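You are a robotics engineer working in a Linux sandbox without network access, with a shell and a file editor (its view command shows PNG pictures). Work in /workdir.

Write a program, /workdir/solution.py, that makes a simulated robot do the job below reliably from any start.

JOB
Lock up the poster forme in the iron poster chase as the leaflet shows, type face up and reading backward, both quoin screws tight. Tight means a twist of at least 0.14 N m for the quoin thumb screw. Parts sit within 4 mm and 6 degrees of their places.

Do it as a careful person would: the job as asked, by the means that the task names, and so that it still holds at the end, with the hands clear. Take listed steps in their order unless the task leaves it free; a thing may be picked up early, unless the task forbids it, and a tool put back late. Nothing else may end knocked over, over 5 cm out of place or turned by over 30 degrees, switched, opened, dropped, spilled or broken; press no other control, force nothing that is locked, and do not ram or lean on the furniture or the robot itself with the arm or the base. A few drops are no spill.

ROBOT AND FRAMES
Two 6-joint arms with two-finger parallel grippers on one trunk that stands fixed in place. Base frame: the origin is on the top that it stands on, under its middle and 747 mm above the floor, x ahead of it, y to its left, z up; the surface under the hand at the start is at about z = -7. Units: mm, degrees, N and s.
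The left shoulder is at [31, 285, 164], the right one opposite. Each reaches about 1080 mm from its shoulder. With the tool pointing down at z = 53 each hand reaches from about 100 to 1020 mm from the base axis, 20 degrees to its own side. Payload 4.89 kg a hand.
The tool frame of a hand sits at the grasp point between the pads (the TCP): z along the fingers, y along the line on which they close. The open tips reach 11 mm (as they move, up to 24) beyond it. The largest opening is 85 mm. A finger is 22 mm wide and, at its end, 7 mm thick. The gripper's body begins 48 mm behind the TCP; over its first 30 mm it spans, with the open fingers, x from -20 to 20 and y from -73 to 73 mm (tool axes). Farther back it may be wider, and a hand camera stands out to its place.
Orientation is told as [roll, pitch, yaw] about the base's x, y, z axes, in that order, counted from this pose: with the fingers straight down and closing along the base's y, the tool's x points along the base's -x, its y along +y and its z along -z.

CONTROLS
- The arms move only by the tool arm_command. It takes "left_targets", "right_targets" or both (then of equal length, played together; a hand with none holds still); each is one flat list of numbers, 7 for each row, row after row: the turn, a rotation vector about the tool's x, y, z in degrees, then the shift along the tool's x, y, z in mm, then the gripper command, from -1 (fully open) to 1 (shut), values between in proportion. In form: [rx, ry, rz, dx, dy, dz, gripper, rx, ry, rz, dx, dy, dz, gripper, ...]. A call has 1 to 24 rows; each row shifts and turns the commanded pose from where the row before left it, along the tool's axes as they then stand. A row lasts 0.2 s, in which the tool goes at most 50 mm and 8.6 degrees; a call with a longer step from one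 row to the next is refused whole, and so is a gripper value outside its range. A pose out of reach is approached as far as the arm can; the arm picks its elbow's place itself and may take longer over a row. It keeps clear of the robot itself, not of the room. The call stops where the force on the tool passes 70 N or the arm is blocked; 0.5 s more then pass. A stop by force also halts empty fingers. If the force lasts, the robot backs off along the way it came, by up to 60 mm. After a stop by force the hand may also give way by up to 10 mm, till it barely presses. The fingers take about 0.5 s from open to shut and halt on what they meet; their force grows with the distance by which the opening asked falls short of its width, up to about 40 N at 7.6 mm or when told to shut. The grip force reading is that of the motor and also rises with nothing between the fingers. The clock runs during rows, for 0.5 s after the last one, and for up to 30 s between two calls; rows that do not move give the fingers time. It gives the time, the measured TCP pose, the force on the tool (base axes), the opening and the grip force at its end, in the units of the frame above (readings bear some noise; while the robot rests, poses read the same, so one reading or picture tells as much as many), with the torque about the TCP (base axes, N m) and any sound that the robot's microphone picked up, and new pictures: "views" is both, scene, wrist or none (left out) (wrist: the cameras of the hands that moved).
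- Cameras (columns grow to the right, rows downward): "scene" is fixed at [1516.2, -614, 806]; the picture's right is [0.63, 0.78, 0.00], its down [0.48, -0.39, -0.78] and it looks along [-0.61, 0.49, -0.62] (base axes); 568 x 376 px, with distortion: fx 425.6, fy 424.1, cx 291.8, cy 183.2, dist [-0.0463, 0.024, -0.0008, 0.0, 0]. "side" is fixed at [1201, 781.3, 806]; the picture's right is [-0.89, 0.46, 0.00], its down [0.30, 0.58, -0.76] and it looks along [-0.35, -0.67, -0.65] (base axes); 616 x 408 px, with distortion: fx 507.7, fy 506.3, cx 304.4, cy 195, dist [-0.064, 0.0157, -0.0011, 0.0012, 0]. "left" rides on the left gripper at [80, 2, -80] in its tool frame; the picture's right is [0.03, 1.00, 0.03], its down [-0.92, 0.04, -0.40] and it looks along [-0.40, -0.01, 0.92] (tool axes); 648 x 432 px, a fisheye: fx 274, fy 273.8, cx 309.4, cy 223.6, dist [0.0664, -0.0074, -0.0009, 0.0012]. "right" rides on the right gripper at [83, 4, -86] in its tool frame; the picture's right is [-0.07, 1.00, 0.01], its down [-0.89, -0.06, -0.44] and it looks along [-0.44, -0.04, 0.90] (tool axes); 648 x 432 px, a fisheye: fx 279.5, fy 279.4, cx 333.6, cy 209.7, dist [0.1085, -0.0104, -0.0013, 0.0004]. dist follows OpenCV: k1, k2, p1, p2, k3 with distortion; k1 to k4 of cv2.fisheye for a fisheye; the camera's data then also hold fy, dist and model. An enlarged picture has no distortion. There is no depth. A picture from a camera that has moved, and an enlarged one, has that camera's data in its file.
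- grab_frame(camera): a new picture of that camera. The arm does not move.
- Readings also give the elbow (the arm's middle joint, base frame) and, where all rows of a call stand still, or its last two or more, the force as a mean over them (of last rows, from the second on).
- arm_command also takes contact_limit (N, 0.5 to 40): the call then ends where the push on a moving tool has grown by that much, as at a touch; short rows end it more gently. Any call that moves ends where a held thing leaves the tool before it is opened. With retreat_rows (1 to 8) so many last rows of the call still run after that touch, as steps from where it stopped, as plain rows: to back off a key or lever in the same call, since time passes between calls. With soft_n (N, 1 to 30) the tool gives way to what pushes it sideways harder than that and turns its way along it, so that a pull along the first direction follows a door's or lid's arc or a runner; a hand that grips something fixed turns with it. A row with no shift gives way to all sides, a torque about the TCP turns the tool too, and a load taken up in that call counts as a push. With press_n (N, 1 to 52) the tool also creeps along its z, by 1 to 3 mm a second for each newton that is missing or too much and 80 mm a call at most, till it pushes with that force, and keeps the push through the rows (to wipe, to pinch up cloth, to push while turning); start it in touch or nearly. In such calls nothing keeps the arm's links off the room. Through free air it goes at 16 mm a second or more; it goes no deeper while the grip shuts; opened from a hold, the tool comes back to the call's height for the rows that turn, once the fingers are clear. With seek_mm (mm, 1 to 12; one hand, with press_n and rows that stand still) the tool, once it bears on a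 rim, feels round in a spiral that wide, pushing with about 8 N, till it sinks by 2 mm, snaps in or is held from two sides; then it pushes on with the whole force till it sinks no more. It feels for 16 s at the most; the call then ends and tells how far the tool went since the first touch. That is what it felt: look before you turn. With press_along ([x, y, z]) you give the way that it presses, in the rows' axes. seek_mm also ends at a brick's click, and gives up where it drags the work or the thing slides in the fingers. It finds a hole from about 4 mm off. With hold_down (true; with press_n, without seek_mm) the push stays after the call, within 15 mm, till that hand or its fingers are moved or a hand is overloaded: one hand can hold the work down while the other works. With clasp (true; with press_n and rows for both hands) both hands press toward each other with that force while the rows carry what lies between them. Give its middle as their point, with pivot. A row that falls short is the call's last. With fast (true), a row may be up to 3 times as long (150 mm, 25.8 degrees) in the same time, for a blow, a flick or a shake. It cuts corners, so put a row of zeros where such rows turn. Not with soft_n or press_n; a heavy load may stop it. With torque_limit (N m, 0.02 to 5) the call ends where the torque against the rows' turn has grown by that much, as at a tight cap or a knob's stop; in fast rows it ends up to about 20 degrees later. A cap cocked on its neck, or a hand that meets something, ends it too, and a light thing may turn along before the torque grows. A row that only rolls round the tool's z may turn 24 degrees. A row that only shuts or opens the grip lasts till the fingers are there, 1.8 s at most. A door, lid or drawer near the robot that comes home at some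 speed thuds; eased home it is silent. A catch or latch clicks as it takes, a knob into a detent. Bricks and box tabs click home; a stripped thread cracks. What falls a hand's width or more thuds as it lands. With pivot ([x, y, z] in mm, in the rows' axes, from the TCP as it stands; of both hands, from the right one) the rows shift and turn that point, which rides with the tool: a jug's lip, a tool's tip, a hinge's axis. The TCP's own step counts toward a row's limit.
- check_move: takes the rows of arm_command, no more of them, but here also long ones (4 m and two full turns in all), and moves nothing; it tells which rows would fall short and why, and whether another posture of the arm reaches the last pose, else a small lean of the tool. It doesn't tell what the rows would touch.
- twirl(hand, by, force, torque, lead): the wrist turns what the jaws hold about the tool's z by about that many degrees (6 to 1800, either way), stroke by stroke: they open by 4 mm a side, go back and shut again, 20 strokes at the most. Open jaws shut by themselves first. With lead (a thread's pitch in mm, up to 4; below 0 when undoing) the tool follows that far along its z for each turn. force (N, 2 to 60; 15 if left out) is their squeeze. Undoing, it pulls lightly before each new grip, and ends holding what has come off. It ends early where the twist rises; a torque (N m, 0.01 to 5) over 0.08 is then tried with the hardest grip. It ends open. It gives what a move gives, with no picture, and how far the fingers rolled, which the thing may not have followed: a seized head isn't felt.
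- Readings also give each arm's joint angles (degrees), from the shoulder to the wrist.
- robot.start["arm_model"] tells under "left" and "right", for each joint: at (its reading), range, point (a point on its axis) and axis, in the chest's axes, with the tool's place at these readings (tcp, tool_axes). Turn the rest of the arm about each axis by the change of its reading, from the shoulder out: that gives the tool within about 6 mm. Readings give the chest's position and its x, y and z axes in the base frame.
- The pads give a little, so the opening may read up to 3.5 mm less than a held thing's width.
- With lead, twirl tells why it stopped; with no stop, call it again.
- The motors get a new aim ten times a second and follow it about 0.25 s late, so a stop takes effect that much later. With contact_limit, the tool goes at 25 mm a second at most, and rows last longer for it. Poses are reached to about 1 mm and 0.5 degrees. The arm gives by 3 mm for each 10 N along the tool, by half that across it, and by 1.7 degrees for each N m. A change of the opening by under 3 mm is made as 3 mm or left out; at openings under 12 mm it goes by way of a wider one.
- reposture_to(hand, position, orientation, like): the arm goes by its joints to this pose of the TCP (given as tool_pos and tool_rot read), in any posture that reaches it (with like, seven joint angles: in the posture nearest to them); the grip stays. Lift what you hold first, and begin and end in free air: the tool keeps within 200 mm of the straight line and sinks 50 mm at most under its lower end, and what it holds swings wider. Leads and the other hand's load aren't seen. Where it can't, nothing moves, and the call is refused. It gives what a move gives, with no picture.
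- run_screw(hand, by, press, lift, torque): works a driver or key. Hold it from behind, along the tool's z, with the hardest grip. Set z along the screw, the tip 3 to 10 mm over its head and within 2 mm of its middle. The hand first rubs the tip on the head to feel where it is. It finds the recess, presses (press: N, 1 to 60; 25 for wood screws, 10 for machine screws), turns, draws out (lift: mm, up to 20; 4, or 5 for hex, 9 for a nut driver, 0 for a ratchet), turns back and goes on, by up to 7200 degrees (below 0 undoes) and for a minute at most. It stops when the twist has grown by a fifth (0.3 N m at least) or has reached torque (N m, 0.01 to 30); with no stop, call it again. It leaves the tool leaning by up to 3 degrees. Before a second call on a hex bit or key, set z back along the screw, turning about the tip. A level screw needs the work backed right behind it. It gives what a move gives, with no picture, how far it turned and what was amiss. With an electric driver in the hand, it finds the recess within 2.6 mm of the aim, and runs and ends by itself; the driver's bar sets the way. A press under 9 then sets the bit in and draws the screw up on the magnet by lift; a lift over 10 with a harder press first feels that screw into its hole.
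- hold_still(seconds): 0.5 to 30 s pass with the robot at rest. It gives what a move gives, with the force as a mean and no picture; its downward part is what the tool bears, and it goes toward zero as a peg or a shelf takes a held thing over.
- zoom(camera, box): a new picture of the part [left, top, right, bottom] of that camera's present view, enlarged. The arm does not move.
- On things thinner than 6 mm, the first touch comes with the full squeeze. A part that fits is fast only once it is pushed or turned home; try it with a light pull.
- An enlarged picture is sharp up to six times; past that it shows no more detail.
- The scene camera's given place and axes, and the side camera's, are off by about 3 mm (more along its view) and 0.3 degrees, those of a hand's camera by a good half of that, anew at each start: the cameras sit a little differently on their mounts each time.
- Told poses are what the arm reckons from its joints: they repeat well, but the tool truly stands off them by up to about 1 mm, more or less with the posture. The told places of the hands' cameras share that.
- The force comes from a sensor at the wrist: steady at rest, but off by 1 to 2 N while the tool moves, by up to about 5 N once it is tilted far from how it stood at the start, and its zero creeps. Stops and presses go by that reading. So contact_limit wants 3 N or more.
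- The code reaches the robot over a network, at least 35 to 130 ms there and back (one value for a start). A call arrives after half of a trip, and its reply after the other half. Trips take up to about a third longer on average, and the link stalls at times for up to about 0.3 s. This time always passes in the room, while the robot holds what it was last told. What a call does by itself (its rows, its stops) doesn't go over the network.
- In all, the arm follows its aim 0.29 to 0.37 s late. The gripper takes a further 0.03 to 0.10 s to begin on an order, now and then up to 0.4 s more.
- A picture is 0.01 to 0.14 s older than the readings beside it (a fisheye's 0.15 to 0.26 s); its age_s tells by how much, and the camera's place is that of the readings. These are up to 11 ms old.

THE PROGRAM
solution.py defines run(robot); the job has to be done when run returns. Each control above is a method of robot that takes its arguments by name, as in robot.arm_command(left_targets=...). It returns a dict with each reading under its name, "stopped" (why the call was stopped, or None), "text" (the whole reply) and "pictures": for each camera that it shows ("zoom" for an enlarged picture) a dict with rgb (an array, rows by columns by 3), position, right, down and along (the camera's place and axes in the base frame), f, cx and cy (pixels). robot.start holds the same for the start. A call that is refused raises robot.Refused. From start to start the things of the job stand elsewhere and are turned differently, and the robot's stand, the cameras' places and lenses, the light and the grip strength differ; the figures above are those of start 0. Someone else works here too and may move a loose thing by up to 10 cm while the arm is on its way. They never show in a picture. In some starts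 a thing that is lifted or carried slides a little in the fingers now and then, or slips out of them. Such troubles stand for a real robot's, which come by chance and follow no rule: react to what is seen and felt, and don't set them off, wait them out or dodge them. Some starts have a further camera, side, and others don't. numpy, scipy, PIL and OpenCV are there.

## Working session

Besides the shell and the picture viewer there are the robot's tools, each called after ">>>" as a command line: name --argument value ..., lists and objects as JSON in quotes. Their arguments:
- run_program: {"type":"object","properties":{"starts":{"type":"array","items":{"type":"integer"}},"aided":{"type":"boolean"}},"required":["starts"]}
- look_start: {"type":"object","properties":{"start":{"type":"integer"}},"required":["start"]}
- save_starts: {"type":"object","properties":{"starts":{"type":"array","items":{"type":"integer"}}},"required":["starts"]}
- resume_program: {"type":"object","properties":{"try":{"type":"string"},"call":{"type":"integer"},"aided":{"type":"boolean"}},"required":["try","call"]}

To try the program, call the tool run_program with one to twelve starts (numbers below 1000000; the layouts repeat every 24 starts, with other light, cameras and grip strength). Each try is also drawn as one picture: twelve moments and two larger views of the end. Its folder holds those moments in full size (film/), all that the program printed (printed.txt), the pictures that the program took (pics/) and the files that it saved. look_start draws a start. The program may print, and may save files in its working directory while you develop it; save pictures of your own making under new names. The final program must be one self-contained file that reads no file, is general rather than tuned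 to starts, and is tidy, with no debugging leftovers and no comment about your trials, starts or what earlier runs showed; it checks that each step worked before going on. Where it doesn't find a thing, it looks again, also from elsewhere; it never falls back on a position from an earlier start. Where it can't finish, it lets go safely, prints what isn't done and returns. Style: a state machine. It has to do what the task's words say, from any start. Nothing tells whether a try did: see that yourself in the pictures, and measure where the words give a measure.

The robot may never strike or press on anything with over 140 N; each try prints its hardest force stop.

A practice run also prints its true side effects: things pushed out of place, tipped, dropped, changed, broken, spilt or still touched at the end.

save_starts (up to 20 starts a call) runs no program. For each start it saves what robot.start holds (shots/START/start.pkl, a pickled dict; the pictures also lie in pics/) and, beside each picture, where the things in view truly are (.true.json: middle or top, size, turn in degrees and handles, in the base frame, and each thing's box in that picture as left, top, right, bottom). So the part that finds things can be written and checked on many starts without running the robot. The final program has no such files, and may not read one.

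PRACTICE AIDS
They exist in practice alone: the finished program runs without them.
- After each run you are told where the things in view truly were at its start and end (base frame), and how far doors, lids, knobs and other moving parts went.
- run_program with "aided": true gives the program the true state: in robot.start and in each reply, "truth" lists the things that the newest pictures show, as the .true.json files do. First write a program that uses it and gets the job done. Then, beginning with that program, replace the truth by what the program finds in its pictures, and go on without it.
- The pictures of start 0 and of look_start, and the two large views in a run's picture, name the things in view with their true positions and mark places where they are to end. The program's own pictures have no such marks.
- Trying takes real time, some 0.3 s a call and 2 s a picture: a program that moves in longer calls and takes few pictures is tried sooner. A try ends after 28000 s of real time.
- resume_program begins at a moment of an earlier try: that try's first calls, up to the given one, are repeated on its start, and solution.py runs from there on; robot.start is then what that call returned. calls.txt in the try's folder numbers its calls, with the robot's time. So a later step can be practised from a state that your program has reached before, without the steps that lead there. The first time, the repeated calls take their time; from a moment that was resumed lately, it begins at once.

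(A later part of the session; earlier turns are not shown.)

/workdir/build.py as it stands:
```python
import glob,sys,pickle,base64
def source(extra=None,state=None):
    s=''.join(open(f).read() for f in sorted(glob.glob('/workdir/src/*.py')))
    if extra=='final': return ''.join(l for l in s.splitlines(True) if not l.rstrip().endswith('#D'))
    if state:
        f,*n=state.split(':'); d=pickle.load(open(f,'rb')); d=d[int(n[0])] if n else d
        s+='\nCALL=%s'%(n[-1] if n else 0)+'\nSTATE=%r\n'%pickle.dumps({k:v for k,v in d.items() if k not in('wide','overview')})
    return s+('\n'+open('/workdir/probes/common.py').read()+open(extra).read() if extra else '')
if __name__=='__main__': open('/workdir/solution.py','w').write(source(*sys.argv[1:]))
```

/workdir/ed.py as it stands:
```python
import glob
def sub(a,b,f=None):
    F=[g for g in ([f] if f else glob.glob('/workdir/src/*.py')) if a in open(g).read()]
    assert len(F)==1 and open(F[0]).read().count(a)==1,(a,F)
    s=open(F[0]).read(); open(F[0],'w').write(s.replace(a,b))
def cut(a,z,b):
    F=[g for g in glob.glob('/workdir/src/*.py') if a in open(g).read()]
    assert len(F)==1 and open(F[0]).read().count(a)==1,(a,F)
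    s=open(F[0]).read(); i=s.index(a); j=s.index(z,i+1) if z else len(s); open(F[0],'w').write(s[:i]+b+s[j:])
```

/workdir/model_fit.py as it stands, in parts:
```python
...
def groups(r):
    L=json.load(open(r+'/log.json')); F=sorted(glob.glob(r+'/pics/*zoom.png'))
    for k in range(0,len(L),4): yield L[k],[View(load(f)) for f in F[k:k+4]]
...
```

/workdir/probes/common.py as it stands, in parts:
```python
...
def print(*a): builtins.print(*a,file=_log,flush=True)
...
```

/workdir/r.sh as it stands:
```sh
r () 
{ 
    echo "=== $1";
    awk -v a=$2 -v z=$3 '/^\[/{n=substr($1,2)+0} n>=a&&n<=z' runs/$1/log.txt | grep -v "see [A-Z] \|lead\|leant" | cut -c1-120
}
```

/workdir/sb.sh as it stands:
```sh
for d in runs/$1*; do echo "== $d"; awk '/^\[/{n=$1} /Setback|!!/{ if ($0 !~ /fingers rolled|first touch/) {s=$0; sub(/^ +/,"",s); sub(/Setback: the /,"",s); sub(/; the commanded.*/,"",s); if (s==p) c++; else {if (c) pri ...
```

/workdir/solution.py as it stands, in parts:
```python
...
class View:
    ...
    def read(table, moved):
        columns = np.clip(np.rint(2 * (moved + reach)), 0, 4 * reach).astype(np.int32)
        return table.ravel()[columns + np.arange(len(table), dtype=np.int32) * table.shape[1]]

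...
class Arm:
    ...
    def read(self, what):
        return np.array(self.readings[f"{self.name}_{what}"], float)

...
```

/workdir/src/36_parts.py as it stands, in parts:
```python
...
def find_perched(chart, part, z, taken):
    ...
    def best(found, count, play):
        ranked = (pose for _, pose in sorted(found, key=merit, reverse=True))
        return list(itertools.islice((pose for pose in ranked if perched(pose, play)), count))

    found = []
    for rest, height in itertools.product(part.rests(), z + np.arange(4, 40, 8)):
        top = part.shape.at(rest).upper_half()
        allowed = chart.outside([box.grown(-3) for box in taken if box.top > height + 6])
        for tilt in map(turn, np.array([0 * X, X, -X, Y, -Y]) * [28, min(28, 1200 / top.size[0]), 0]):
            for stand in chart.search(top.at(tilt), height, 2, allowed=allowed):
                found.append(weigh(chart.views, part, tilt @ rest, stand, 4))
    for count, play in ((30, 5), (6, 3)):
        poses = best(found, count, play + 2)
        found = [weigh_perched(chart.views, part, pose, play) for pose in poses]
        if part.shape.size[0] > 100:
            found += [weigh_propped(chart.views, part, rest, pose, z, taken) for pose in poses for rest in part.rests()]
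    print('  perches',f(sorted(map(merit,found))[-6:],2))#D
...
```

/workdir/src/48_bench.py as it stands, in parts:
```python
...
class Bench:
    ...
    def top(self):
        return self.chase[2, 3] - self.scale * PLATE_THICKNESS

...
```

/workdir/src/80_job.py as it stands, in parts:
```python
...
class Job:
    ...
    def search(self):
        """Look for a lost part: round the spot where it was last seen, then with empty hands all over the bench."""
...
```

View /workdir/v/a.png

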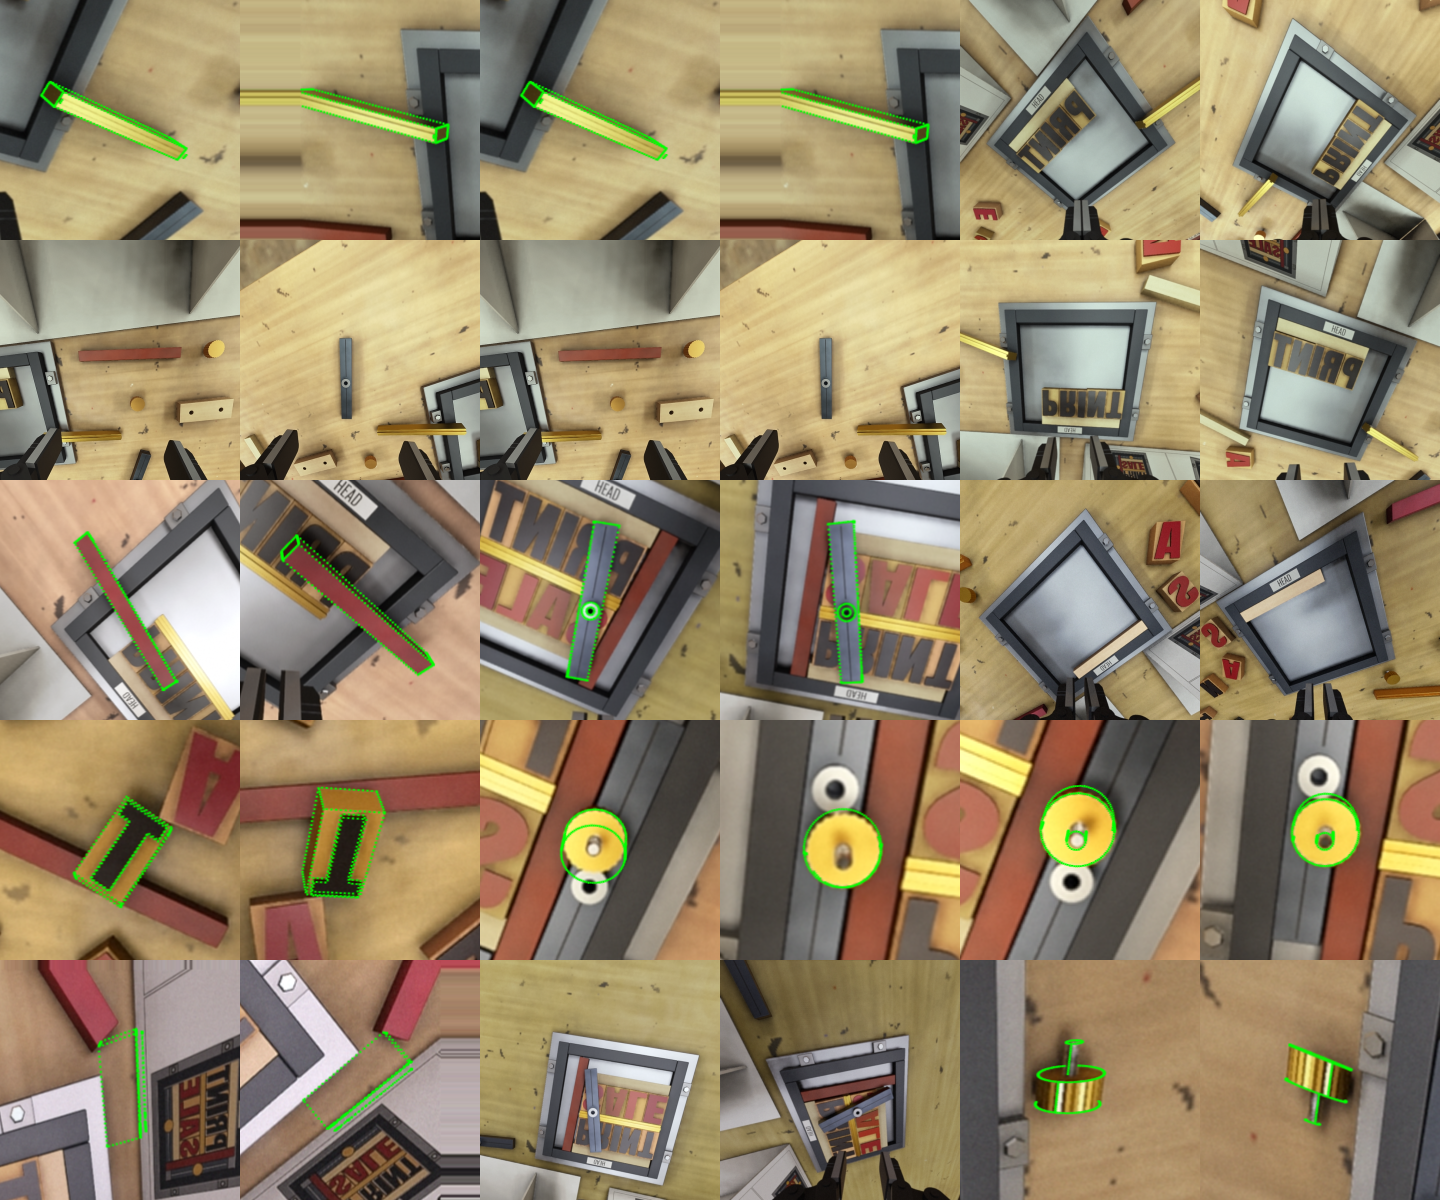

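```bash
cd /workdir; export OMP_NUM_THREADS=1 OPENBLAS_NUM_THREADS=1; cat > e.py <<'EOF'
from ed import *
sub("np.array([0 * X, X, -X, Y, -Y]) * [28, min(28, 1200 / top.size[0]), 0]","np.array([0 * X, X, -X, Y, -Y, Y / 2, -Y / 2]) * [28, min(28, 2000 / top.size[0]), 0]")
EOF
python e.py; python t.py
```

```text
('049_start316', 361, 'rule', (0, 1), None) ['0.74 0.74 0.76 0.76 0.77 0.77'] ('821 66 21', '-105', '0.24 0.04 0.97') 27
('049_start316', 361, 'rule', (0, 1), (830, 25)) ['0.74 0.74 0.76 0.76 0.77 0.77'] ('821 66 21', '-105', '0.24 0.04 0.97') 28
('049_start316', 371, 'rule', (5, 9), (705, 151)) ['0.60 0.60 0.75 0.75 0.76 0.76'] ('820 67 21', '-105', '0.24 0.04 0.97') 27
('049_start316', 371, 'rule', (2, 3), (757, -93)) ['0.66 0.66 0.68 0.68 0.69 0.69'] ('821 66 21', '-105', '0.23 0.04 0.97') 30
('049_start316', 371, 'rule', (5, 9), (974, 132)) ['0.41 0.57 0.60 0.60 0.75 0.75'] ('820 67 21', '75', '-0.24 -0.04 0.97') 27
('049_start316', 537, 'rule', (2, 3), (757, -93)) ['0.37 0.38 0.42 0.43 0.45 0.54'] False 28
('035_start188', 449, 'side stick', (0, 1), None) ['0.88 0.88 0.88 0.88 0.88 0.88'] ('758 74 38', '80', '-0.12 -0.00 0.99') 18
('044_start271', 760, 'quoin', (0, 1), None) ['0.87 0.87 0.87 0.87 0.87 0.87'] ('789 -60 37', '-170', '0.00 0.01 1.00') 27
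('044_start250', 119, 'beech stick', (-2, -1), (700, 0)) ['0.41 0.41 0.41 0.41 0.42 0.45'] False 16
('034_start148', 1098, 'screw', (0, 1), None) ['0.31 0.31 0.70 0.75 0.75 0.75'] ('758 -15 30', '100', '-0.01 0.29 0.96') 17
('036_start213', 246, 'T', (0, 1), None) ['0.65 0.83 0.83 0.83 0.83 0.83'] ('827 -119 16', '69', '0.06 -0.44 0.90') 28
('034_start148', 1110, 'screw', (0, 1), None) ['0.82 0.83 0.83 0.84 0.85 0.86'] ('758 -15 34', '-73', '-0.01 0.01 -1.00') 17
('045_start269', 503, 'L', (-2, -1), (750, -80)) ['0.55 0.56 0.56 0.56 0.58 0.60'] False 30
('044_start271', 816, 'S', (-2, -1), (750, -100)) ['0.44 0.45 0.48 0.48 0.53 0.54'] False 27
('044_start252', 905, 'screw', (-2, -1), (780, 60)) ['0.46 0.50 0.55 0.55 0.66 0.79'] ('811 166 6', '86', '-0.69 0.72 -0.02') 16
```

```bash
cd /workdir; cat probes/short.py; python build.py probes/full.py runs/049_start316/S.pkl:361; python -c "import ast;ast.parse(open('solution.py').read())"; grep -n "" src/*.py | awk -F: '{l=$0; sub(/^[^:]*:[^:]*:/,"",l); if (length(l)>120 && l !~ /#D$/) print $1":"$2}'
```

```text
def main(robot):
    job=Job(robot)
    if 'STATE' in globals(): restore(job,pickle.loads(STATE)); job.run(State.CHOOSE)
    else: job.run()

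_note=note
def note(job,state):
    _note(job,state)
    if _n[0]>CALL+90 and state.name=='CHOOSE' and not job.busy_arm: raise Exception('enough')
```

>>> resume_program --try "049_start316" --call 361

```text
start 316: the program ran to its end; ended at 2281 s after 864 calls; force stops 0; side effects: none; picture: runs/050_start316/film.png
truly, at the start (base frame, mm): poster letter p middle [647.0, -447.0, 2.0], turned -139.0 degrees; poster letter r middle [916.0, -357.0, 2.0], turned 9.0 degrees; poster letter i middle [997.0, -376.0, 2.0], turned 48.0 degrees; poster letter n middle [932.0, -49.0, 2.0], turned -152.0 degrees; poster letter t middle [799.0, -350.0, 2.0], turned -91.0 degrees; poster letter s middle [738.0, -449.0, 2.0], turned 9.0 degrees; poster letter a middle [940.0, -226.0, 2.0], turned 7.0 degrees; poster letter l middle [1054.0, -251.0, 2.0], turned -172.0 degrees; poster letter e middle [707.0, -357.0, 2.0], turned 131.0 degrees; beech furniture stick middle [865.0, 426.0, -1.0], turned -7.0 degrees; beech furniture stick middle [733.0, 161.0, -1.0], turned 86.0 degrees; brass rule middle [826.0, 146.0, 2.0], turned 83.0 degrees; red side stick middle [689.0, 176.0, -1.0], turned 82.0 degrees; steel quoin middle [958.0, 154.0, 3.0], turned 156.0 degrees; steel quoin middle [809.0, -573.0, 3.0], turned 128.0 degrees; quoin thumb screw middle [777.0, 178.0, 4.0], turned 68.0 degrees
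truly, at the end (base frame, mm): poster letter p middle [716.0, -53.0, 15.0], turned 86.0 degrees; poster letter r middle [714.0, -86.0, 15.0], turned 86.0 degrees; poster letter i middle [712.0, -111.0, 15.0], turned 86.0 degrees; poster letter n middle [710.0, -137.0, 15.0], turned 86.0 degrees; poster letter t middle [708.0, -169.0, 15.0], turned 86.0 degrees; poster letter s middle [781.0, -60.0, 15.0], turned 86.0 degrees; poster letter a middle [778.0, -99.0, 15.0], turned 86.0 degrees; poster letter l middle [775.0, -137.0, 15.0], turned 86.0 degrees; poster letter e middle [773.0, -171.0, 15.0], turned 86.0 degrees; beech furniture stick middle [812.0, -118.0, 11.0], turned -94.0 degrees; beech furniture stick middle [677.0, -108.0, 11.0], turned -94.0 degrees; brass rule middle [744.0, -113.0, 15.0], turned 86.0 degrees; red side stick middle [763.0, -31.0, 11.0], turned 176.0 degrees; steel quoin middle [762.0, -11.0, 15.0], turned -5.0 degrees; steel quoin middle [833.0, -120.0, 15.0], turned -95.0 degrees; quoin thumb screw middle [833.0, -120.0, 28.0], turned -10.0 degrees
locked {7: 6, 12: 2, 13: 6}
```

```bash
cd /workdir; bash sb.sh 050; source r.sh; r 050_start316 360 420; awk '/^\[/{n=substr($1,2)+0} n>=930&&n<=1130' runs/050_start316/log.txt | grep -v "see [A-Z] \|lead\|hold " | cut -c1-110; grep -c perches runs/050_start316/log.txt
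```

```text
== runs/050_start316
[453] letter L is not where it was. x2
[614] letter A is not where it was.
[742] !! 752 stopped in row 3 (left hand): the held thing left the tool
[742] side stick has slipped out of the jaws.
[806] quoin does not go down into the chase. x2
[931] !! 943 stopped in row 9 (right hand): the held thing left the tool
[931] quoin has slipped out of the jaws.
=== 050_start316
[365] SEARCH rule t 600.4
  perches 0.76 0.76 0.76 0.76 0.76 0.76
  found 821 63 9 -105 0.97
[371] PLAN rule t 611.2
  rule right 69 27 in
  see rule 0.78 moved 0.1 0.5 -0.1 at 181.2 -64.3
  grip 12.6 12.9 31.6 err -0.9 -0.0 0.2 F -0.2 0.7 2.8 lean 0
  hold -0.6 0.9 -0.4 r 0.2 -0.1 0.2 0.88 0.79 0.36
  hold -0.5 0.1 0.3 r -0.0 -0.2 -0.1 0.86 0.77 0.77
  lowered 1.5 off -0.7 0.5 1.5 F -0.9 -0.4 -0.5
  slid 0.7 -15.9 2.3 F -1.7 -0.6 -1.6
  see rule 0.72 moved 0.4 1.9 0.1 at 2.6 -16.1
[397] PUSH rule t 677.7
  pushed True open 50 18.1 16.9 F 2.0 -0.5 0.7
  see rule 0.55 moved -1.1 -2.4 -0.1 at 0.1 1.0
[406] RAKE E t 694.5
  see quoin 0.78 moved 1.2 0.2 0.8 at -182.5 -178.3
  swept quoin left None 20 80 err -0.8 -0.5 -0.0 to 975 186 127
[415] SEARCH quoin t 718.3
  found 975 183 -10 -51 1.00
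[931] PLAN quoin t 1554.0
  quoin right 14 0 in
  see quoin 0.85 moved -1.1 -0.1 0.1 at -214.4 -78.1
  grip 15.8 15.6 31.5 err -0.5 0.4 -0.7 F -0.3 -0.8 1.3 lean 0
  !! 943 stopped in row 9 (right hand): the held thing left the tool; the commanded pose is now the measured o
Setback: the quoin has slipped out of the jaws.
[943] RECOVER quoin t 1579.0
[943] SEARCH quoin t 1579.0
  found 875 -244 -10 -147 1.00
[949] INSPECT quoin t 1588.9
  see beech stick 0.80 moved -0.4 -0.0 0.0 at 0.9 0.4
  see rule 0.64 moved -1.0 -0.2 0.3 at 0.1 0.4
  rides? A 0.64 0.71 2.4 120
  see beech stick 0.64 moved -0.0 -0.2 -0.0 at 0.2 -0.3
  see side stick 0.86 moved -0.3 -0.2 0.1 at -0.4 -1.7
[955] PLAN quoin t 1597.4
  quoin right 15 0 in
  see quoin 0.80 moved 1.4 0.2 0.0 at -122.3 -53.4
  grip 15.8 15.6 31.4 err 0.1 -0.1 0.3 F -0.8 -0.8 1.6 lean 0
  lowered 11.6 off -0.9 0.5 11.6 F -0.2 -1.0 -2.4
  lowered 8.6 off -0.3 0.4 8.6 F -0.4 -1.0 -0.8
  lowered 9.0 off -0.6 0.7 9.0 F -0.5 -0.3 -0.3
  lowered 8.9 off -0.4 0.6 8.9 F -0.3 -0.6 -0.5
  lowered 0.6 off -1.0 0.6 0.6 F -0.3 -0.8 -1.1
  see quoin 0.88 moved 0.1 0.1 0.7 at 2.0 -0.7
[1008] PUSH side stick t 1674.9
  pushed False open 32 4.0 6.4 F -0.8 2.8 0.4
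  see side stick 0.69 moved -0.3 -0.7 1.2 at -0.2 0.7
[1018] PLAN quoin t 1690.5
  quoin left 403 22 stage
  see quoin 0.90 moved -0.4 1.1 -0.0 at -197.0 -209.9
  grip 21.0 21.3 30.4 err 0.0 0.4 0.0 F 4.0 -0.8 1.4 lean 0
  lowered 0.2 off 0.4 0.1 0.2 F 5.2 0.5 -3.5
[1038] PLAN quoin t 1725.3
  quoin left 35 6 in
  see quoin 0.88 moved 0.2 -0.8 -0.2 at -104.5 -176.2
  grip 15.8 15.6 30.2 err -0.5 -0.4 -0.2 F 1.9 0.5 -0.3 lean 0
  lowered 0.1 off 0.2 0.1 0.1 F 2.5 0.2 -2.8
  see quoin 0.92 moved -0.0 0.0 -0.1 at 0.2 0.1
[1062] INSPECT screw t 1757.9
  see beech stick 0.85 moved 0.3 -0.8 -0.1 at 0.1 -0.0
  see rule 0.88 moved 0.9 0.1 -0.2 at 0.3 -0.5
  see beech stick 0.78 moved 0.6 -0.2 -0.6 at 0.0 -0.9
  see side stick 0.83 moved 1.0 0.6 -0.1 at -1.2 0.0
  see quoin 0.86 moved -0.2 -1.9 0.1 at 0.1 -0.6
  see quoin 0.86 moved -0.6 0.4 -0.1 at 0.9 -0.2
[1068] PLAN screw t 1765.5
  screw right 84 30 in
  see screw 0.80 moved 0.9 1.6 0.0 at 292.8 77.9
  grip 26.1 25.8 27.3 err 0.6 -0.4 0.1 F -1.1 -1.3 2.9 lean 0
  lowered -0.6 off -0.7 -0.2 -0.6 F 0.1 -2.2 3.3
  !! 1088 the right tool went since the first touch: [3.0, -0.7, -9.2] stopped in row 3 (right hand): it sank 
  sunk 0.2 -2.6 -9.7
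  see screw 0.85 moved -2.9 -1.6 0.0 at -1.9 2.7
[1092] PLAN screw t 1813.7
  screw left 62 30 in
  see screw 0.83 moved 1.9 -0.4 0.0 at 319.2 77.8
  grip 26.1 25.8 28.9 err -0.7 0.3 -0.4 F 2.2 1.6 2.0 lean 0
  lowered -8.8 off -0.3 0.0 -8.8 F 3.7 1.6 2.3
  sunk -0.2 0.2 -8.8
  see screw 0.85 moved -0.1 -0.1 0.0 at -0.1 0.1
[1115] TIGHTEN screw t 1848.1
  see screw 0.89 moved 1.4 0.6 0.0 at -1.2 1.4
  twirl None 240.0 0.4 0.8 0.0 0.1 -0.0 38.4
  twirl None 240.0 0.7 0.3 0.1 0.2 0.3 38.8
  twirl None 240.0 0.7 -0.1 -1.0 0.1 0.0 38.4
  twirl None 240.0 1.6 0.3 -0.9 0.1 -0.4 38.4
  twirl None 240.0 0.5 0.3 -0.9 0.3 -0.2 38.4
  twirl None 240.0 0.7 0.8 0.0 0.1 -0.3 38.4
  twirl None 240.0 0.2 0.2 0.3 -0.2 -0.2 38.4
  !! 1149 fingers rolled: 108.0 strokes: 3 stopped: the twist at the wrist rose to the torque asked for
  twirl the twist at the wri 108.0 0.7 0.2 0.4 0.3 0.1 39.1
  twist 0.045 2.3 25.5
  twist 0.130 3.1 25.5
  twist 0.160 3.9 25.5
  twist 0.235 4.8 25.5
1
```

```bash
cd /workdir; export OMP_NUM_THREADS=1 OPENBLAS_NUM_THREADS=1; source r.sh; r 050_start316 760 1007 | grep -v "see beech\|see rule"; sed -n '/^96[5-9] /p;/^9[789][0-9] /p;/^100[0-7] /p' runs/050_start316/calls2.txt | cut -c1-100 | awk 'NR<14||NR>30'; grep -n "class Setting" -A48 src/60_grasps.py; python dv.py 050_start316 810 1007 quoin
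```

```text
=== 050_start316
[777] PUSH side stick t 1327.9
  pushed False open 32 7.0 4.6 F 1.5 0.7 0.3
  see side stick 0.63 moved 0.0 -0.0 -0.8 at -1.3 -1.8
[788] INSPECT quoin t 1342.3
  rides? S 0.80 0.89 3.0 134
  see side stick 0.78 moved -0.0 0.3 -0.2 at -1.2 -2.1
[794] PUSH beech stick t 1350.0
  pushed True open 32 5.0 5.0 F 3.2 -1.0 1.4
[806] PLAN quoin t 1375.8
  quoin right 46 0 in
  see quoin 0.84 moved 1.5 -1.3 0.3 at -455.2 -10.6
  grip 15.8 15.6 31.7 err 0.0 0.4 0.1 F -1.4 0.0 2.3 lean 0
  hold -0.0 0.0 -0.5 r -0.2 -1.1 0.0 0.91 0.83 0.82
  hold -0.3 0.3 0.4 r 0.4 -1.3 0.1 0.87 0.72 0.70
  lowered 8.1 off -0.1 -0.1 8.1 F -0.4 -1.2 -0.9
  hold 0.5 0.1 -0.5 r 0.2 -0.6 0.5 0.82 0.74 0.67
  lowered 8.9 off 0.3 -0.0 8.9 F 0.0 -0.9 -0.9
  hold -0.4 -0.2 0.3 r -0.4 -0.1 -0.3 0.81 0.73 0.73
  lowered 8.6 off -0.0 0.6 8.6 F 0.0 -0.2 -0.6
  hold 0.0 0.1 -0.6 r -0.1 -0.1 0.1 0.84 0.75 0.74
  lowered 8.9 off -0.4 0.3 8.9 F -0.3 -0.5 -1.3
  hold -0.0 0.1 0.1 r -0.3 -0.1 -0.0 0.83 0.75 0.75
  lowered 8.9 off 0.1 0.3 8.9 F -0.2 -1.0 -1.0
Setback: the quoin does not go down into the chase.
[853] RECOVER quoin t 1442.2
  hold -0.8 -0.2 1.1 r 0.4 0.3 0.1 0.80 0.72 0.72
  lowered -0.4 off -0.4 0.1 -0.4 F -0.7 -1.5 -0.2
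[861] INSPECT quoin t 1456.5
  see side stick 0.80 moved -0.3 -0.3 0.0 at -0.9 -1.8
[867] PLAN quoin t 1463.3
  quoin right 14 0 in
  see quoin 0.84 moved -1.3 0.0 1.0 at -214.5 -78.3
  grip 15.8 15.6 32.3 err 0.4 -0.4 0.5 F -0.5 -1.0 2.3 lean 0
  hold 0.4 -0.4 -0.6 r -0.2 -1.1 0.2 0.91 0.82 0.83
  hold -0.6 0.2 0.4 r 0.2 -1.0 0.1 0.86 0.65 0.71
  lowered 8.8 off 0.1 -0.0 8.8 F -0.6 -0.8 -2.2
  hold 0.2 0.1 -0.3 r 0.0 -0.6 0.4 0.81 0.73 0.73
  lowered 8.6 off 0.2 -0.4 8.6 F 0.2 -0.5 -1.0
  hold 0.3 0.1 -0.4 r -0.4 -0.0 -0.2 0.82 0.74 0.73
  lowered 8.9 off -0.1 0.4 8.9 F -0.2 -1.1 -0.8
  hold -0.2 0.1 0.0 r -0.2 -0.2 0.2 0.83 0.74 0.74
  lowered 9.0 off -0.4 0.0 9.0 F 0.4 -1.1 -1.2
  hold -0.1 0.1 0.3 r -0.1 0.2 -0.1 0.82 0.74 0.74
  lowered 7.5 off -1.0 0.4 7.5 F -0.6 -1.4 -2.7
Setback: the quoin does not go down into the chase.
[915] RECOVER quoin t 1530.7
  hold -0.6 -0.3 0.7 r -0.2 -0.1 -0.5 0.84 0.78 0.76
  lowered -0.4 off -0.3 -0.2 -0.4 F -0.4 -1.0 -1.4
[925] INSPECT quoin t 1546.5
  rides? E 0.74 0.81 2.1 121
  see side stick 0.81 moved -0.2 0.1 0.1 at -0.8 -1.9
[931] PLAN quoin t 1554.0
  quoin right 14 0 in
  see quoin 0.85 moved -1.1 -0.1 0.1 at -214.4 -78.1
  grip 15.8 15.6 31.5 err -0.5 0.4 -0.7 F -0.3 -0.8 1.3 lean 0
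  hold 0.4 0.3 -0.4 r -0.0 -1.7 0.0 0.87 0.77 0.78
  !! 943 stopped in row 9 (right hand): the held thing left the tool; the commanded pose is now the measured one
Setback: the quoin has slipped out of the jaws.
[943] RECOVER quoin t 1579.0
[943] SEARCH quoin t 1579.0
  found 875 -244 -10 -147 1.00
[949] INSPECT quoin t 1588.9
  rides? A 0.64 0.71 2.4 120
  see side stick 0.86 moved -0.3 -0.2 0.1 at -0.4 -1.7
[955] PLAN quoin t 1597.4
  quoin right 15 0 in
  see quoin 0.80 moved 1.4 0.2 0.0 at -122.3 -53.4
  grip 15.8 15.6 31.4 err 0.1 -0.1 0.3 F -0.8 -0.8 1.6 lean 0
  hold 0.1 0.2 -0.2 r -0.6 -0.9 0.2 0.91 0.83 0.83
  hold -0.1 -0.2 0.4 r -0.4 -1.0 -0.2 0.78 0.72 0.73
  lowered 11.6 off -0.9 0.5 11.6 F -0.2 -1.0 -2.4
  hold 0.6 -0.2 -0.7 r 0.3 -0.8 0.7 0.82 0.74 0.74
  lowered 8.6 off -0.3 0.4 8.6 F -0.4 -1.0 -0.8
  hold -0.2 0.0 -0.2 r -0.4 0.1 -0.7 0.83 0.75 0.75
  lowered 9.0 off -0.6 0.7 9.0 F -0.5 -0.3 -0.3
  hold -0.1 0.1 0.1 r 0.1 -0.2 0.6 0.81 0.74 0.73
  lowered 8.9 off -0.4 0.6 8.9 F -0.3 -0.6 -0.5
  hold 0.1 0.3 0.0 r -0.1 -0.0 -0.1 0.82 0.74 0.74
  lowered 0.6 off -1.0 0.6 0.6 F -0.3 -0.8 -1.1
  see quoin 0.88 moved 0.1 0.1 0.7 at 2.0 -0.7
965 right arm_command 876.0 -244.2 71.7 P 3 723 72 0 -0 -30 F -0.1 -0.4 -2.7 o 15.6 
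967 right arm_command 833.6 -118.8 85.1 P 12 719 85 0 -1 -74 F -0.2 -1.0 -1.4 o 15.6 
968 right arm_command 833.5 -118.7 85.0 P 12 719 85 0 -1 -74 F -0.1 -1.1 -1.3 o 15.6 
970 right arm_command 832.0 -116.5 86.0 P 13 719 86 0 -2 -73 F -0.4 -0.8 -2.7 o 15.6 
971 right arm_command 831.9 -118.2 85.3 P 13 716 85 1 -2 -73 F 0.1 -1.2 -2.0 o 15.6 
972 right arm_command 831.8 -118.1 85.1 P 13 719 85 0 -2 -73 F -0.4 -1.2 -2.1 o 15.6 
973 right arm_command 832.9 -116.9 57.0 P 13 720 57 0 -2 -73 F -0.2 -1.0 -2.4 o 15.6 stopped in row 
974 right arm_command 832.3 -117.2 77.3 P 13 719 77 0 -2 -73 F -0.2 -0.6 -2.5 o 15.6 
975 right arm_command 832.9 -118.0 85.3 P 13 717 85 1 -2 -73 F -0.4 -0.7 -2.1 o 15.6 
976 right arm_command 832.9 -118.0 85.6 P 13 717 86 1 -2 -73 F -0.1 -0.6 -2.3 o 15.6 
978 right arm_command 833.3 -116.5 84.3 P 13 722 84 -0 -3 -74 F -0.3 -1.4 -2.2 o 15.6 
979 right arm_command 833.4 -117.9 84.8 P 13 721 85 -0 -3 -74 F 0.0 -1.0 -2.5 o 15.6 
980 right arm_command 833.0 -116.9 84.6 P 13 723 85 -0 -3 -74 F -0.5 -0.9 -2.2 o 15.6 
1001 right arm_command 832.8 -116.6 85.1 P 13 720 85 0 -3 -73 F 0.2 -1.3 -2.4 o 15.6 
1002 right arm_command 831.9 -116.1 84.1 P 13 719 84 0 -3 -74 F 0.2 -1.2 -2.1 o 15.6 
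1003 right arm_command 832.8 -115.4 49.0 P 13 719 49 0 -3 -74 F 0.5 -1.3 -0.3 o 15.6 
1004 right arm_command 833.1 -115.5 45.2 P 13 720 45 0 -3 -74 F -0.3 -0.8 -1.1 o 15.6 stopped in row
1005 right arm_command 833.1 -115.4 45.2 P 13 720 45 0 -3 -74 F 0.1 -0.7 1.6 o 20.5 
1006 right arm_command 833.0 -115.4 85.0 P 13 720 85 0 -3 -74 F 0.0 -1.2 0.9 o 20.5 
1007 right arm_command 833.0 -115.4 85.3 P 13 720 85 0 -3 -74 F -0.4 -1.2 0.8 o 20.5 
106:class Setting:
107-    """How a part goes into the chase: the grasps that suit, and the poses at which it is let go."""
108-    grasps: list
109-    poses: list
110-    nudges: tuple = ((0, 0),)  # the shifts at which to lower it, to be tried in turn
111-    slid: bool = False
112-    drop: float = 0.0
113-
114-    @staticmethod
115-    def of(part, bench, along, across):
116-        """Most parts are slid along their row in the jaws, a gap for a finger off, to be pushed across it later.
117-
118-        The last two sticks have no such room and are let go just over it; a quoin is held by its boss.
119-        """
120-        (_, width, height), scale = 2 * part.shape.solids[0].half, bench.scale
121-        tilts, offsets, yaws, spins, tip = (0, -9, 9, -18, 18, -27, 27), (0, -12, 12), (0,), (0, 180), 2.5
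122-        nudges, slid, drop, start = ((3.5, 0), (6, 0), (9.5, 0)), True, 0.0, [along, -across, 0]
123-        if part.kind in GLYPHS:
124-            offsets, spins = (0, -5, 5), (0, 180) if part.kind == "I" else (0,)
125-        elif part.kind == "quoin":
126-            width, tip, slid, start = 2 * scale * BOSS_RADIUS, height + 1.2, False, 0 * X
127-            tilts, offsets, yaws = (0, -6, 6), (0,), (0, 90)
128-            nudges = ((0, 0), (0, -0.9), (0, 0.9), (-1, 0), (1, 0))
129-        elif part.kind == "screw":
130-            grasps = head_grasps(part, range(0, 180, 30), (0, -15, 15, -30, 30, -45, 45, -55, 55))
131-            return Setting(grasps, [part.place @ turn(Z * spin) for spin in range(0, 360, 20)])
132-        elif part in map(first, bench.locks()):
133-            tip, slid = height - SHALLOW, False
134-            drop = scale * TYPE_HIGH + 1.2 - tip
135-            nudges, start = ((0, 0), (0, -2)), [3.5, -3, drop] if part.kind == "beech stick" else [0, -5.5, drop]
136-        grasps = [Grasp(turn(Z * yaw) @ shift(X * offset) @ bite(width, tip, tilt, flip), width,
137-                        abs(tilt) + abs(offset) + yaw / 6)
138-                  for yaw, offset, tilt, flip in itertools.product(yaws, offsets, tilts, (0, 180))]
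139-        return Setting(grasps, [part.place @ flat(*start, spin) for spin in spins], nudges, slid, drop)
140-
141-
142-@dataclass
143-class Move:
144-    """One hand takes a part to a pose: its place, given a setting, or else a stage. With no goal it keeps it.
145-
146-    Given an onward move, the goal is in the air, where the other hand takes the part over.
147-    """
148-    arm: Arm
149-    part: Part
150-    grasp: Grasp
151-    goal: np.ndarray
152-    cost: float = 0.0
153-    setting: Setting = None
154-    onward: "Move" = None
```

View /workdir/v/a.png

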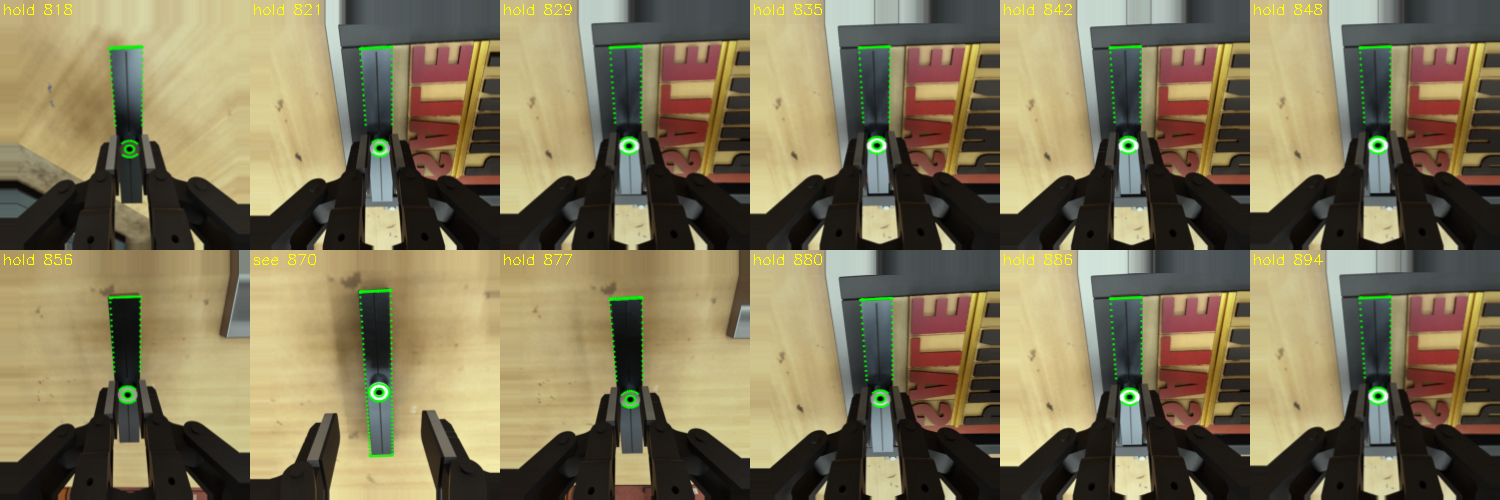

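```bash
cd /workdir; cat > t.py <<'EOF'
import glob,re,numpy as np,collections
C=collections.Counter(); rows=[]
for d in sorted(glob.glob('runs/04[2-9]*')+glob.glob('runs/05*')):
    try: T=open(d+'/log.txt').read()
    except: continue
    k=0
    for blk in re.split(r'\n(?=\[)',T):
        m=re.search(r'  quoin (\w+) \d+ (\d+) in',blk)
        if not m: continue
        lo=re.findall(r'lowered (\S+) off (\S+) (\S+)',blk); 
        if not lo: continue
        H=np.array(re.findall(r'hold (\S+) (\S+) (\S+) r (\S+) (\S+) (\S+)',blk),float); se=re.findall(r'see quoin \S+ moved (\S+) (\S+) \S+ at (\S+) (\S+)',blk)
        ok=float(lo[-1][0])<5; C[k,len(lo),ok]+=1
        if len(lo)>1: print(d[5:],k,m.groups(),[l[0] for l in lo],H.sum(0).round(1),se[-1])
        else: rows.append([k,*H.sum(0),*map(float,se[-1][2:])])
        k+=ok
print(sorted(C.items())); R=np.array(rows); R=R[np.abs(R[:,-2])<8]
for k in (0,1): print(R[R[:,0]==k].mean(0).round(2),R[R[:,0]==k].std(0).round(2))
EOF
python t.py
```

```text
042_start229 0 ('right', '6') ['8.3', '9.2', '9.3', '8.9', '9.1'] [-0.9  1.1 -1.1 -0.1  2.4  0. ] ('1.0', '1.0', '-381.1', '88.5')
042_start247 0 ('right', '0') ['10.5', '1.7'] [ 0.6  0.2 -1.1 -0.8 -1.6  0.3] ('0.0', '0.3', '0.7', '-0.3')
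043_start257 0 ('right', '0') ['13.0', '1.2'] [ 0.1 -0.3 -0.8 -0.6 -0.8  0.1] ('0.0', '-0.1', '0.7', '-0.7')
043_start268 0 ('right', '0') ['10.0', '8.8', '8.9', '9.1', '3.2'] [ 0.9 -0.1 -0.7 -0.5 -2.1  0.4] ('0.3', '-0.5', '1.1', '0.1')
044_start260 0 ('right', '6') ['7.4', '7.9', '8.0', '7.8', '8.4'] [ 0.5 -0.2 -0.6  1.  -2.   0.5] ('-0.1', '0.5', '-427.9', '-44.4')
045_start270 1 ('left', '6') ['15.1', '-0.2'] [ 0.1 -0.2  0.3 -0.2 -1.4  0. ] ('-0.3', '-0.3', '-0.4', '-0.3')
045_start272 0 ('right', '6') ['9.1', '8.9', '9.2', '1.6'] [-0.1  0.2 -1.5  1.   2.8  0. ] ('0.3', '-0.5', '-1.3', '0.6')
046_start286 0 ('right', '0') ['10.4', '8.0', '22.1', '9.9', '6.1'] [ 0.  -0.2 -0.   0.8 -2.2  0.7] ('0.4', '-0.9', '-309.4', '70.5')
046_start287 0 ('right', '0') ['7.4', '7.7', '7.2', '8.1', '7.9'] [ 0.1  0.1 -0.7  0.6 -2.9  2. ] ('-0.0', '0.3', '-322.3', '133.1')
048_start290 0 ('right', '0') ['12.2', '11.9', '8.5', '8.9', '8.1'] [ 0.   1.1 -0.5 -0.4 -1.8  0.9] ('0.5', '0.7', '-468.4', '21.2')
048_start309 0 ('left', '0') ['8.1', '8.9', '8.9', '2.4'] [ 0.1  0.2 -1.5 -0.9  4.7 -0.4] ('-0.5', '-1.1', '-2.2', '0.4')
050_start316 0 ('right', '0') ['8.1', '8.9', '8.6', '8.9', '8.9'] [-0.2  0.4 -0.8 -0.4 -3.3  0.4] ('1.5', '-1.3', '-455.2', '-10.6')
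050_start316 0 ('right', '0') ['8.8', '8.6', '8.9', '9.0', '7.5'] [ 0.   0.2 -0.6 -0.7 -2.7  0.6] ('-1.3', '0.0', '-214.5', '-78.3')
050_start316 0 ('right', '0') ['11.6', '8.6', '9.0', '8.9', '0.6'] [ 0.4  0.2 -0.6 -1.1 -2.8  0.5] ('0.1', '0.1', '2.0', '-0.7')
[((0, 1, True), 64), ((0, 2, True), 2), ((0, 4, True), 2), ((0, 5, False), 7), ((0, 5, True), 2), ((1, 1, True), 68), ((1, 2, True), 1)]
[ 0.    0.15 -0.04 -0.21  0.1  -0.16 -0.04  0.14 -0.07] [0.   0.38 0.43 0.74 0.48 0.75 0.26 0.5  0.53]
[ 1.    0.12  0.12 -0.27  0.06 -0.54  0.   -0.03  0.03] [0.   0.39 0.53 0.44 0.33 0.58 0.17 0.52 0.39]
```

```bash
cd /workdir; for r in 042_start229 042_start247 043_start257 043_start268 044_start260 045_start272 046_start286 046_start287 048_start290 048_start309; do echo "== $r $(grep calibrated runs/$r/log.txt | cut -c1-22)"; awk '/see side stick/{s=$0} /see beech/{b=$0} /quoin (left|right) .* in$/{print s; print b; on=1; o=$0} /^\[/{if(on){print o; n++}; on=0} on&&/lowered|hold/{o=o" |"($1=="hold"?$7:"L"$2)} on&&/see quoin/{o=o" @"$(NF-1)","$NF} n>=2{exit}' runs/$r/log.txt | sed 's/moved.*at//' | paste - - - | cut -c1-220; done
```

```text
== 042_start229 calibrated 0.94 0.997 
  see side stick 0.87  0.6 -1.3	  see beech stick 0.81  0.5 0.2	  quoin right 38 6 in @-381.1,88.5 |0.3 |-0.6 |L8.3 |1.4 |L9.2 |1.2 |L9.3 |0.1 |L8.9 |0.0 |L9.1
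  see side stick 0.86  0.5 -1.2	  see beech stick 0.83  0.0 -0.1	  quoin right 26 0 in @-215.9,20.6 |-0.8 |0.7 |L0.9 @-0.2,0.3
== 042_start247 calibrated 0.94 0.947 
  see side stick 0.88  0.1 -2.0	  see beech stick 0.78  1.4 0.6	  quoin right 17 0 in @19.3,43.4 |-1.6 |-0.9 |L10.5 |0.9 |L1.7 @0.7,-0.3
  see side stick 0.78  -0.4 0.8	  see beech stick 0.78  1.4 0.6	  quoin right 26 0 in @-0.3,75.3 |-0.2 |-1.3 |L0.5 @-0.7,-0.7
== 043_start257 calibrated 0.92 1.058 
  see side stick 0.88  -0.6 -1.1	  see beech stick 0.84  0.6 -0.4	  quoin right 41 0 in @-380.2,73.5 |-1.2 |0.0 |L13.0 |0.4 |L1.2 @0.7,-0.7
  see side stick 0.74  0.2 0.8	  see beech stick 0.84  0.6 -0.4	  quoin left 18 0 in @-79.7,-144.6 |-0.3 |-0.2 |L1.2 @-0.9,-0.3
== 043_start268 calibrated 0.92 1.049 
  see side stick 0.80  -0.8 -2.5	  see beech stick 0.73  1.3 -0.2	  quoin right 46 0 in @-454.9,-10.9 |-0.1 |-1.9 |L10.0 |-0.1 |L8.8 |-0.0 |L8.9 |-0.1 |L9.1 |0.1 |L3.2 @1.1,0.1
  see side stick 0.75  0.4 0.0	  see beech stick 0.73  1.3 -0.2	  quoin left 27 6 in @-52.2,-151.1 |-0.8 |0.0 |L0.7 @0.3,-0.1
== 044_start260 calibrated 0.95 0.967 
  see side stick 0.89  0.1 -2.6	  see beech stick 0.88  0.1 0.7	  quoin right 39 6 in @-427.9,-44.4 |-0.9 |-0.8 |L7.4 |0.0 |L7.9 |-0.2 |L8.0 |-0.0 |L7.8 |-0.1 |L8.4
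  see side stick 0.90  0.4 -2.8	  see beech stick 0.88  0.1 0.1	  quoin right 26 6 in @-137.8,-7.2 |0.1 |0.1 |L0.1 @0.3,-0.3
== 045_start272 calibrated 0.94 0.961 
  see side stick 0.84  0.1 -0.8	  see beech stick 0.82  -0.1 -0.4	  quoin right 34 6 in @43.4,70.1 |-0.5 |-0.4 |L9.1 |1.1 |L8.9 |1.3 |L9.2 |1.3 |L1.6 @-1.3,0.6
  see side stick 0.74  -0.1 0.8	  see beech stick 0.82  -0.1 -0.4	  quoin left 36 6 in @-143.3,-216.4 |0.2 |-1.1 |L0.1 @0.4,0.7
== 046_start286 calibrated 0.94 0.945 
  see side stick 0.81  1.1 -3.1	  see beech stick 0.71  2.9 0.2	  quoin right 23 0 in @-309.4,70.5 |-1.3 |-1.0 |L10.4 |0.3 |L8.0 |0.1 |L22.1 |-0.1 |L9.9 |-0.2 |L6.1
  see side stick 0.88  0.3 -3.1	  see beech stick 0.77  2.7 -1.1	  quoin right 14 0 in @-138.4,-35.5 |-0.7 |-1.5 |L2.2 @1.3,-0.5
== 046_start287 calibrated 0.92 1.012 
  see side stick 0.84  -0.2 -0.7	  see beech stick 0.68  -0.1 -0.3	  quoin right 19 0 in @-322.3,133.1 |-0.9 |-0.9 |L7.4 |-0.8 |L7.7 |0.0 |L7.2 |-0.2 |L8.1 |-0.1 |L7.9
  see side stick 0.87  -0.1 -1.1	  see beech stick 0.76  0.1 -0.0	  quoin right 14 0 in @-241.5,47.7 |-0.6 |0.5 |L0.3 @0.1,-0.1
== 048_start290 calibrated 0.95 1.028 
  see side stick 0.87  0.5 -3.2	  see beech stick 0.88  -0.3 0.2	  quoin right 55 0 in @-468.4,21.2 |-0.0 |-1.9 |L12.2 |-0.0 |L11.9 |1.4 |L8.5 |-1.0 |L8.9 |-0.3 |L8.1
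  see side stick 0.75  0.3 -0.1	  see beech stick 0.79  0.3 -0.1	  quoin right 15 0 in @-114.3,-75.1 |-0.1 |-1.7 |L0.5 @-0.3,0.0
== 048_start309 calibrated 0.92 0.923 
  see side stick 0.87  0.5 -1.1	  see beech stick 0.69  0.3 0.5	  quoin left 35 0 in @-9.3,41.3 |0.4 |-0.1 |L8.1 |2.5 |L8.9 |1.4 |L8.9 |0.5 |L2.4 @-2.2,0.4
  see side stick 0.78  -0.4 0.2	  see beech stick 0.69  0.3 0.5	  quoin left 27 6 in @-25.3,75.5 |-0.1 |-0.3 |L0.7 @-0.0,-0.3
```

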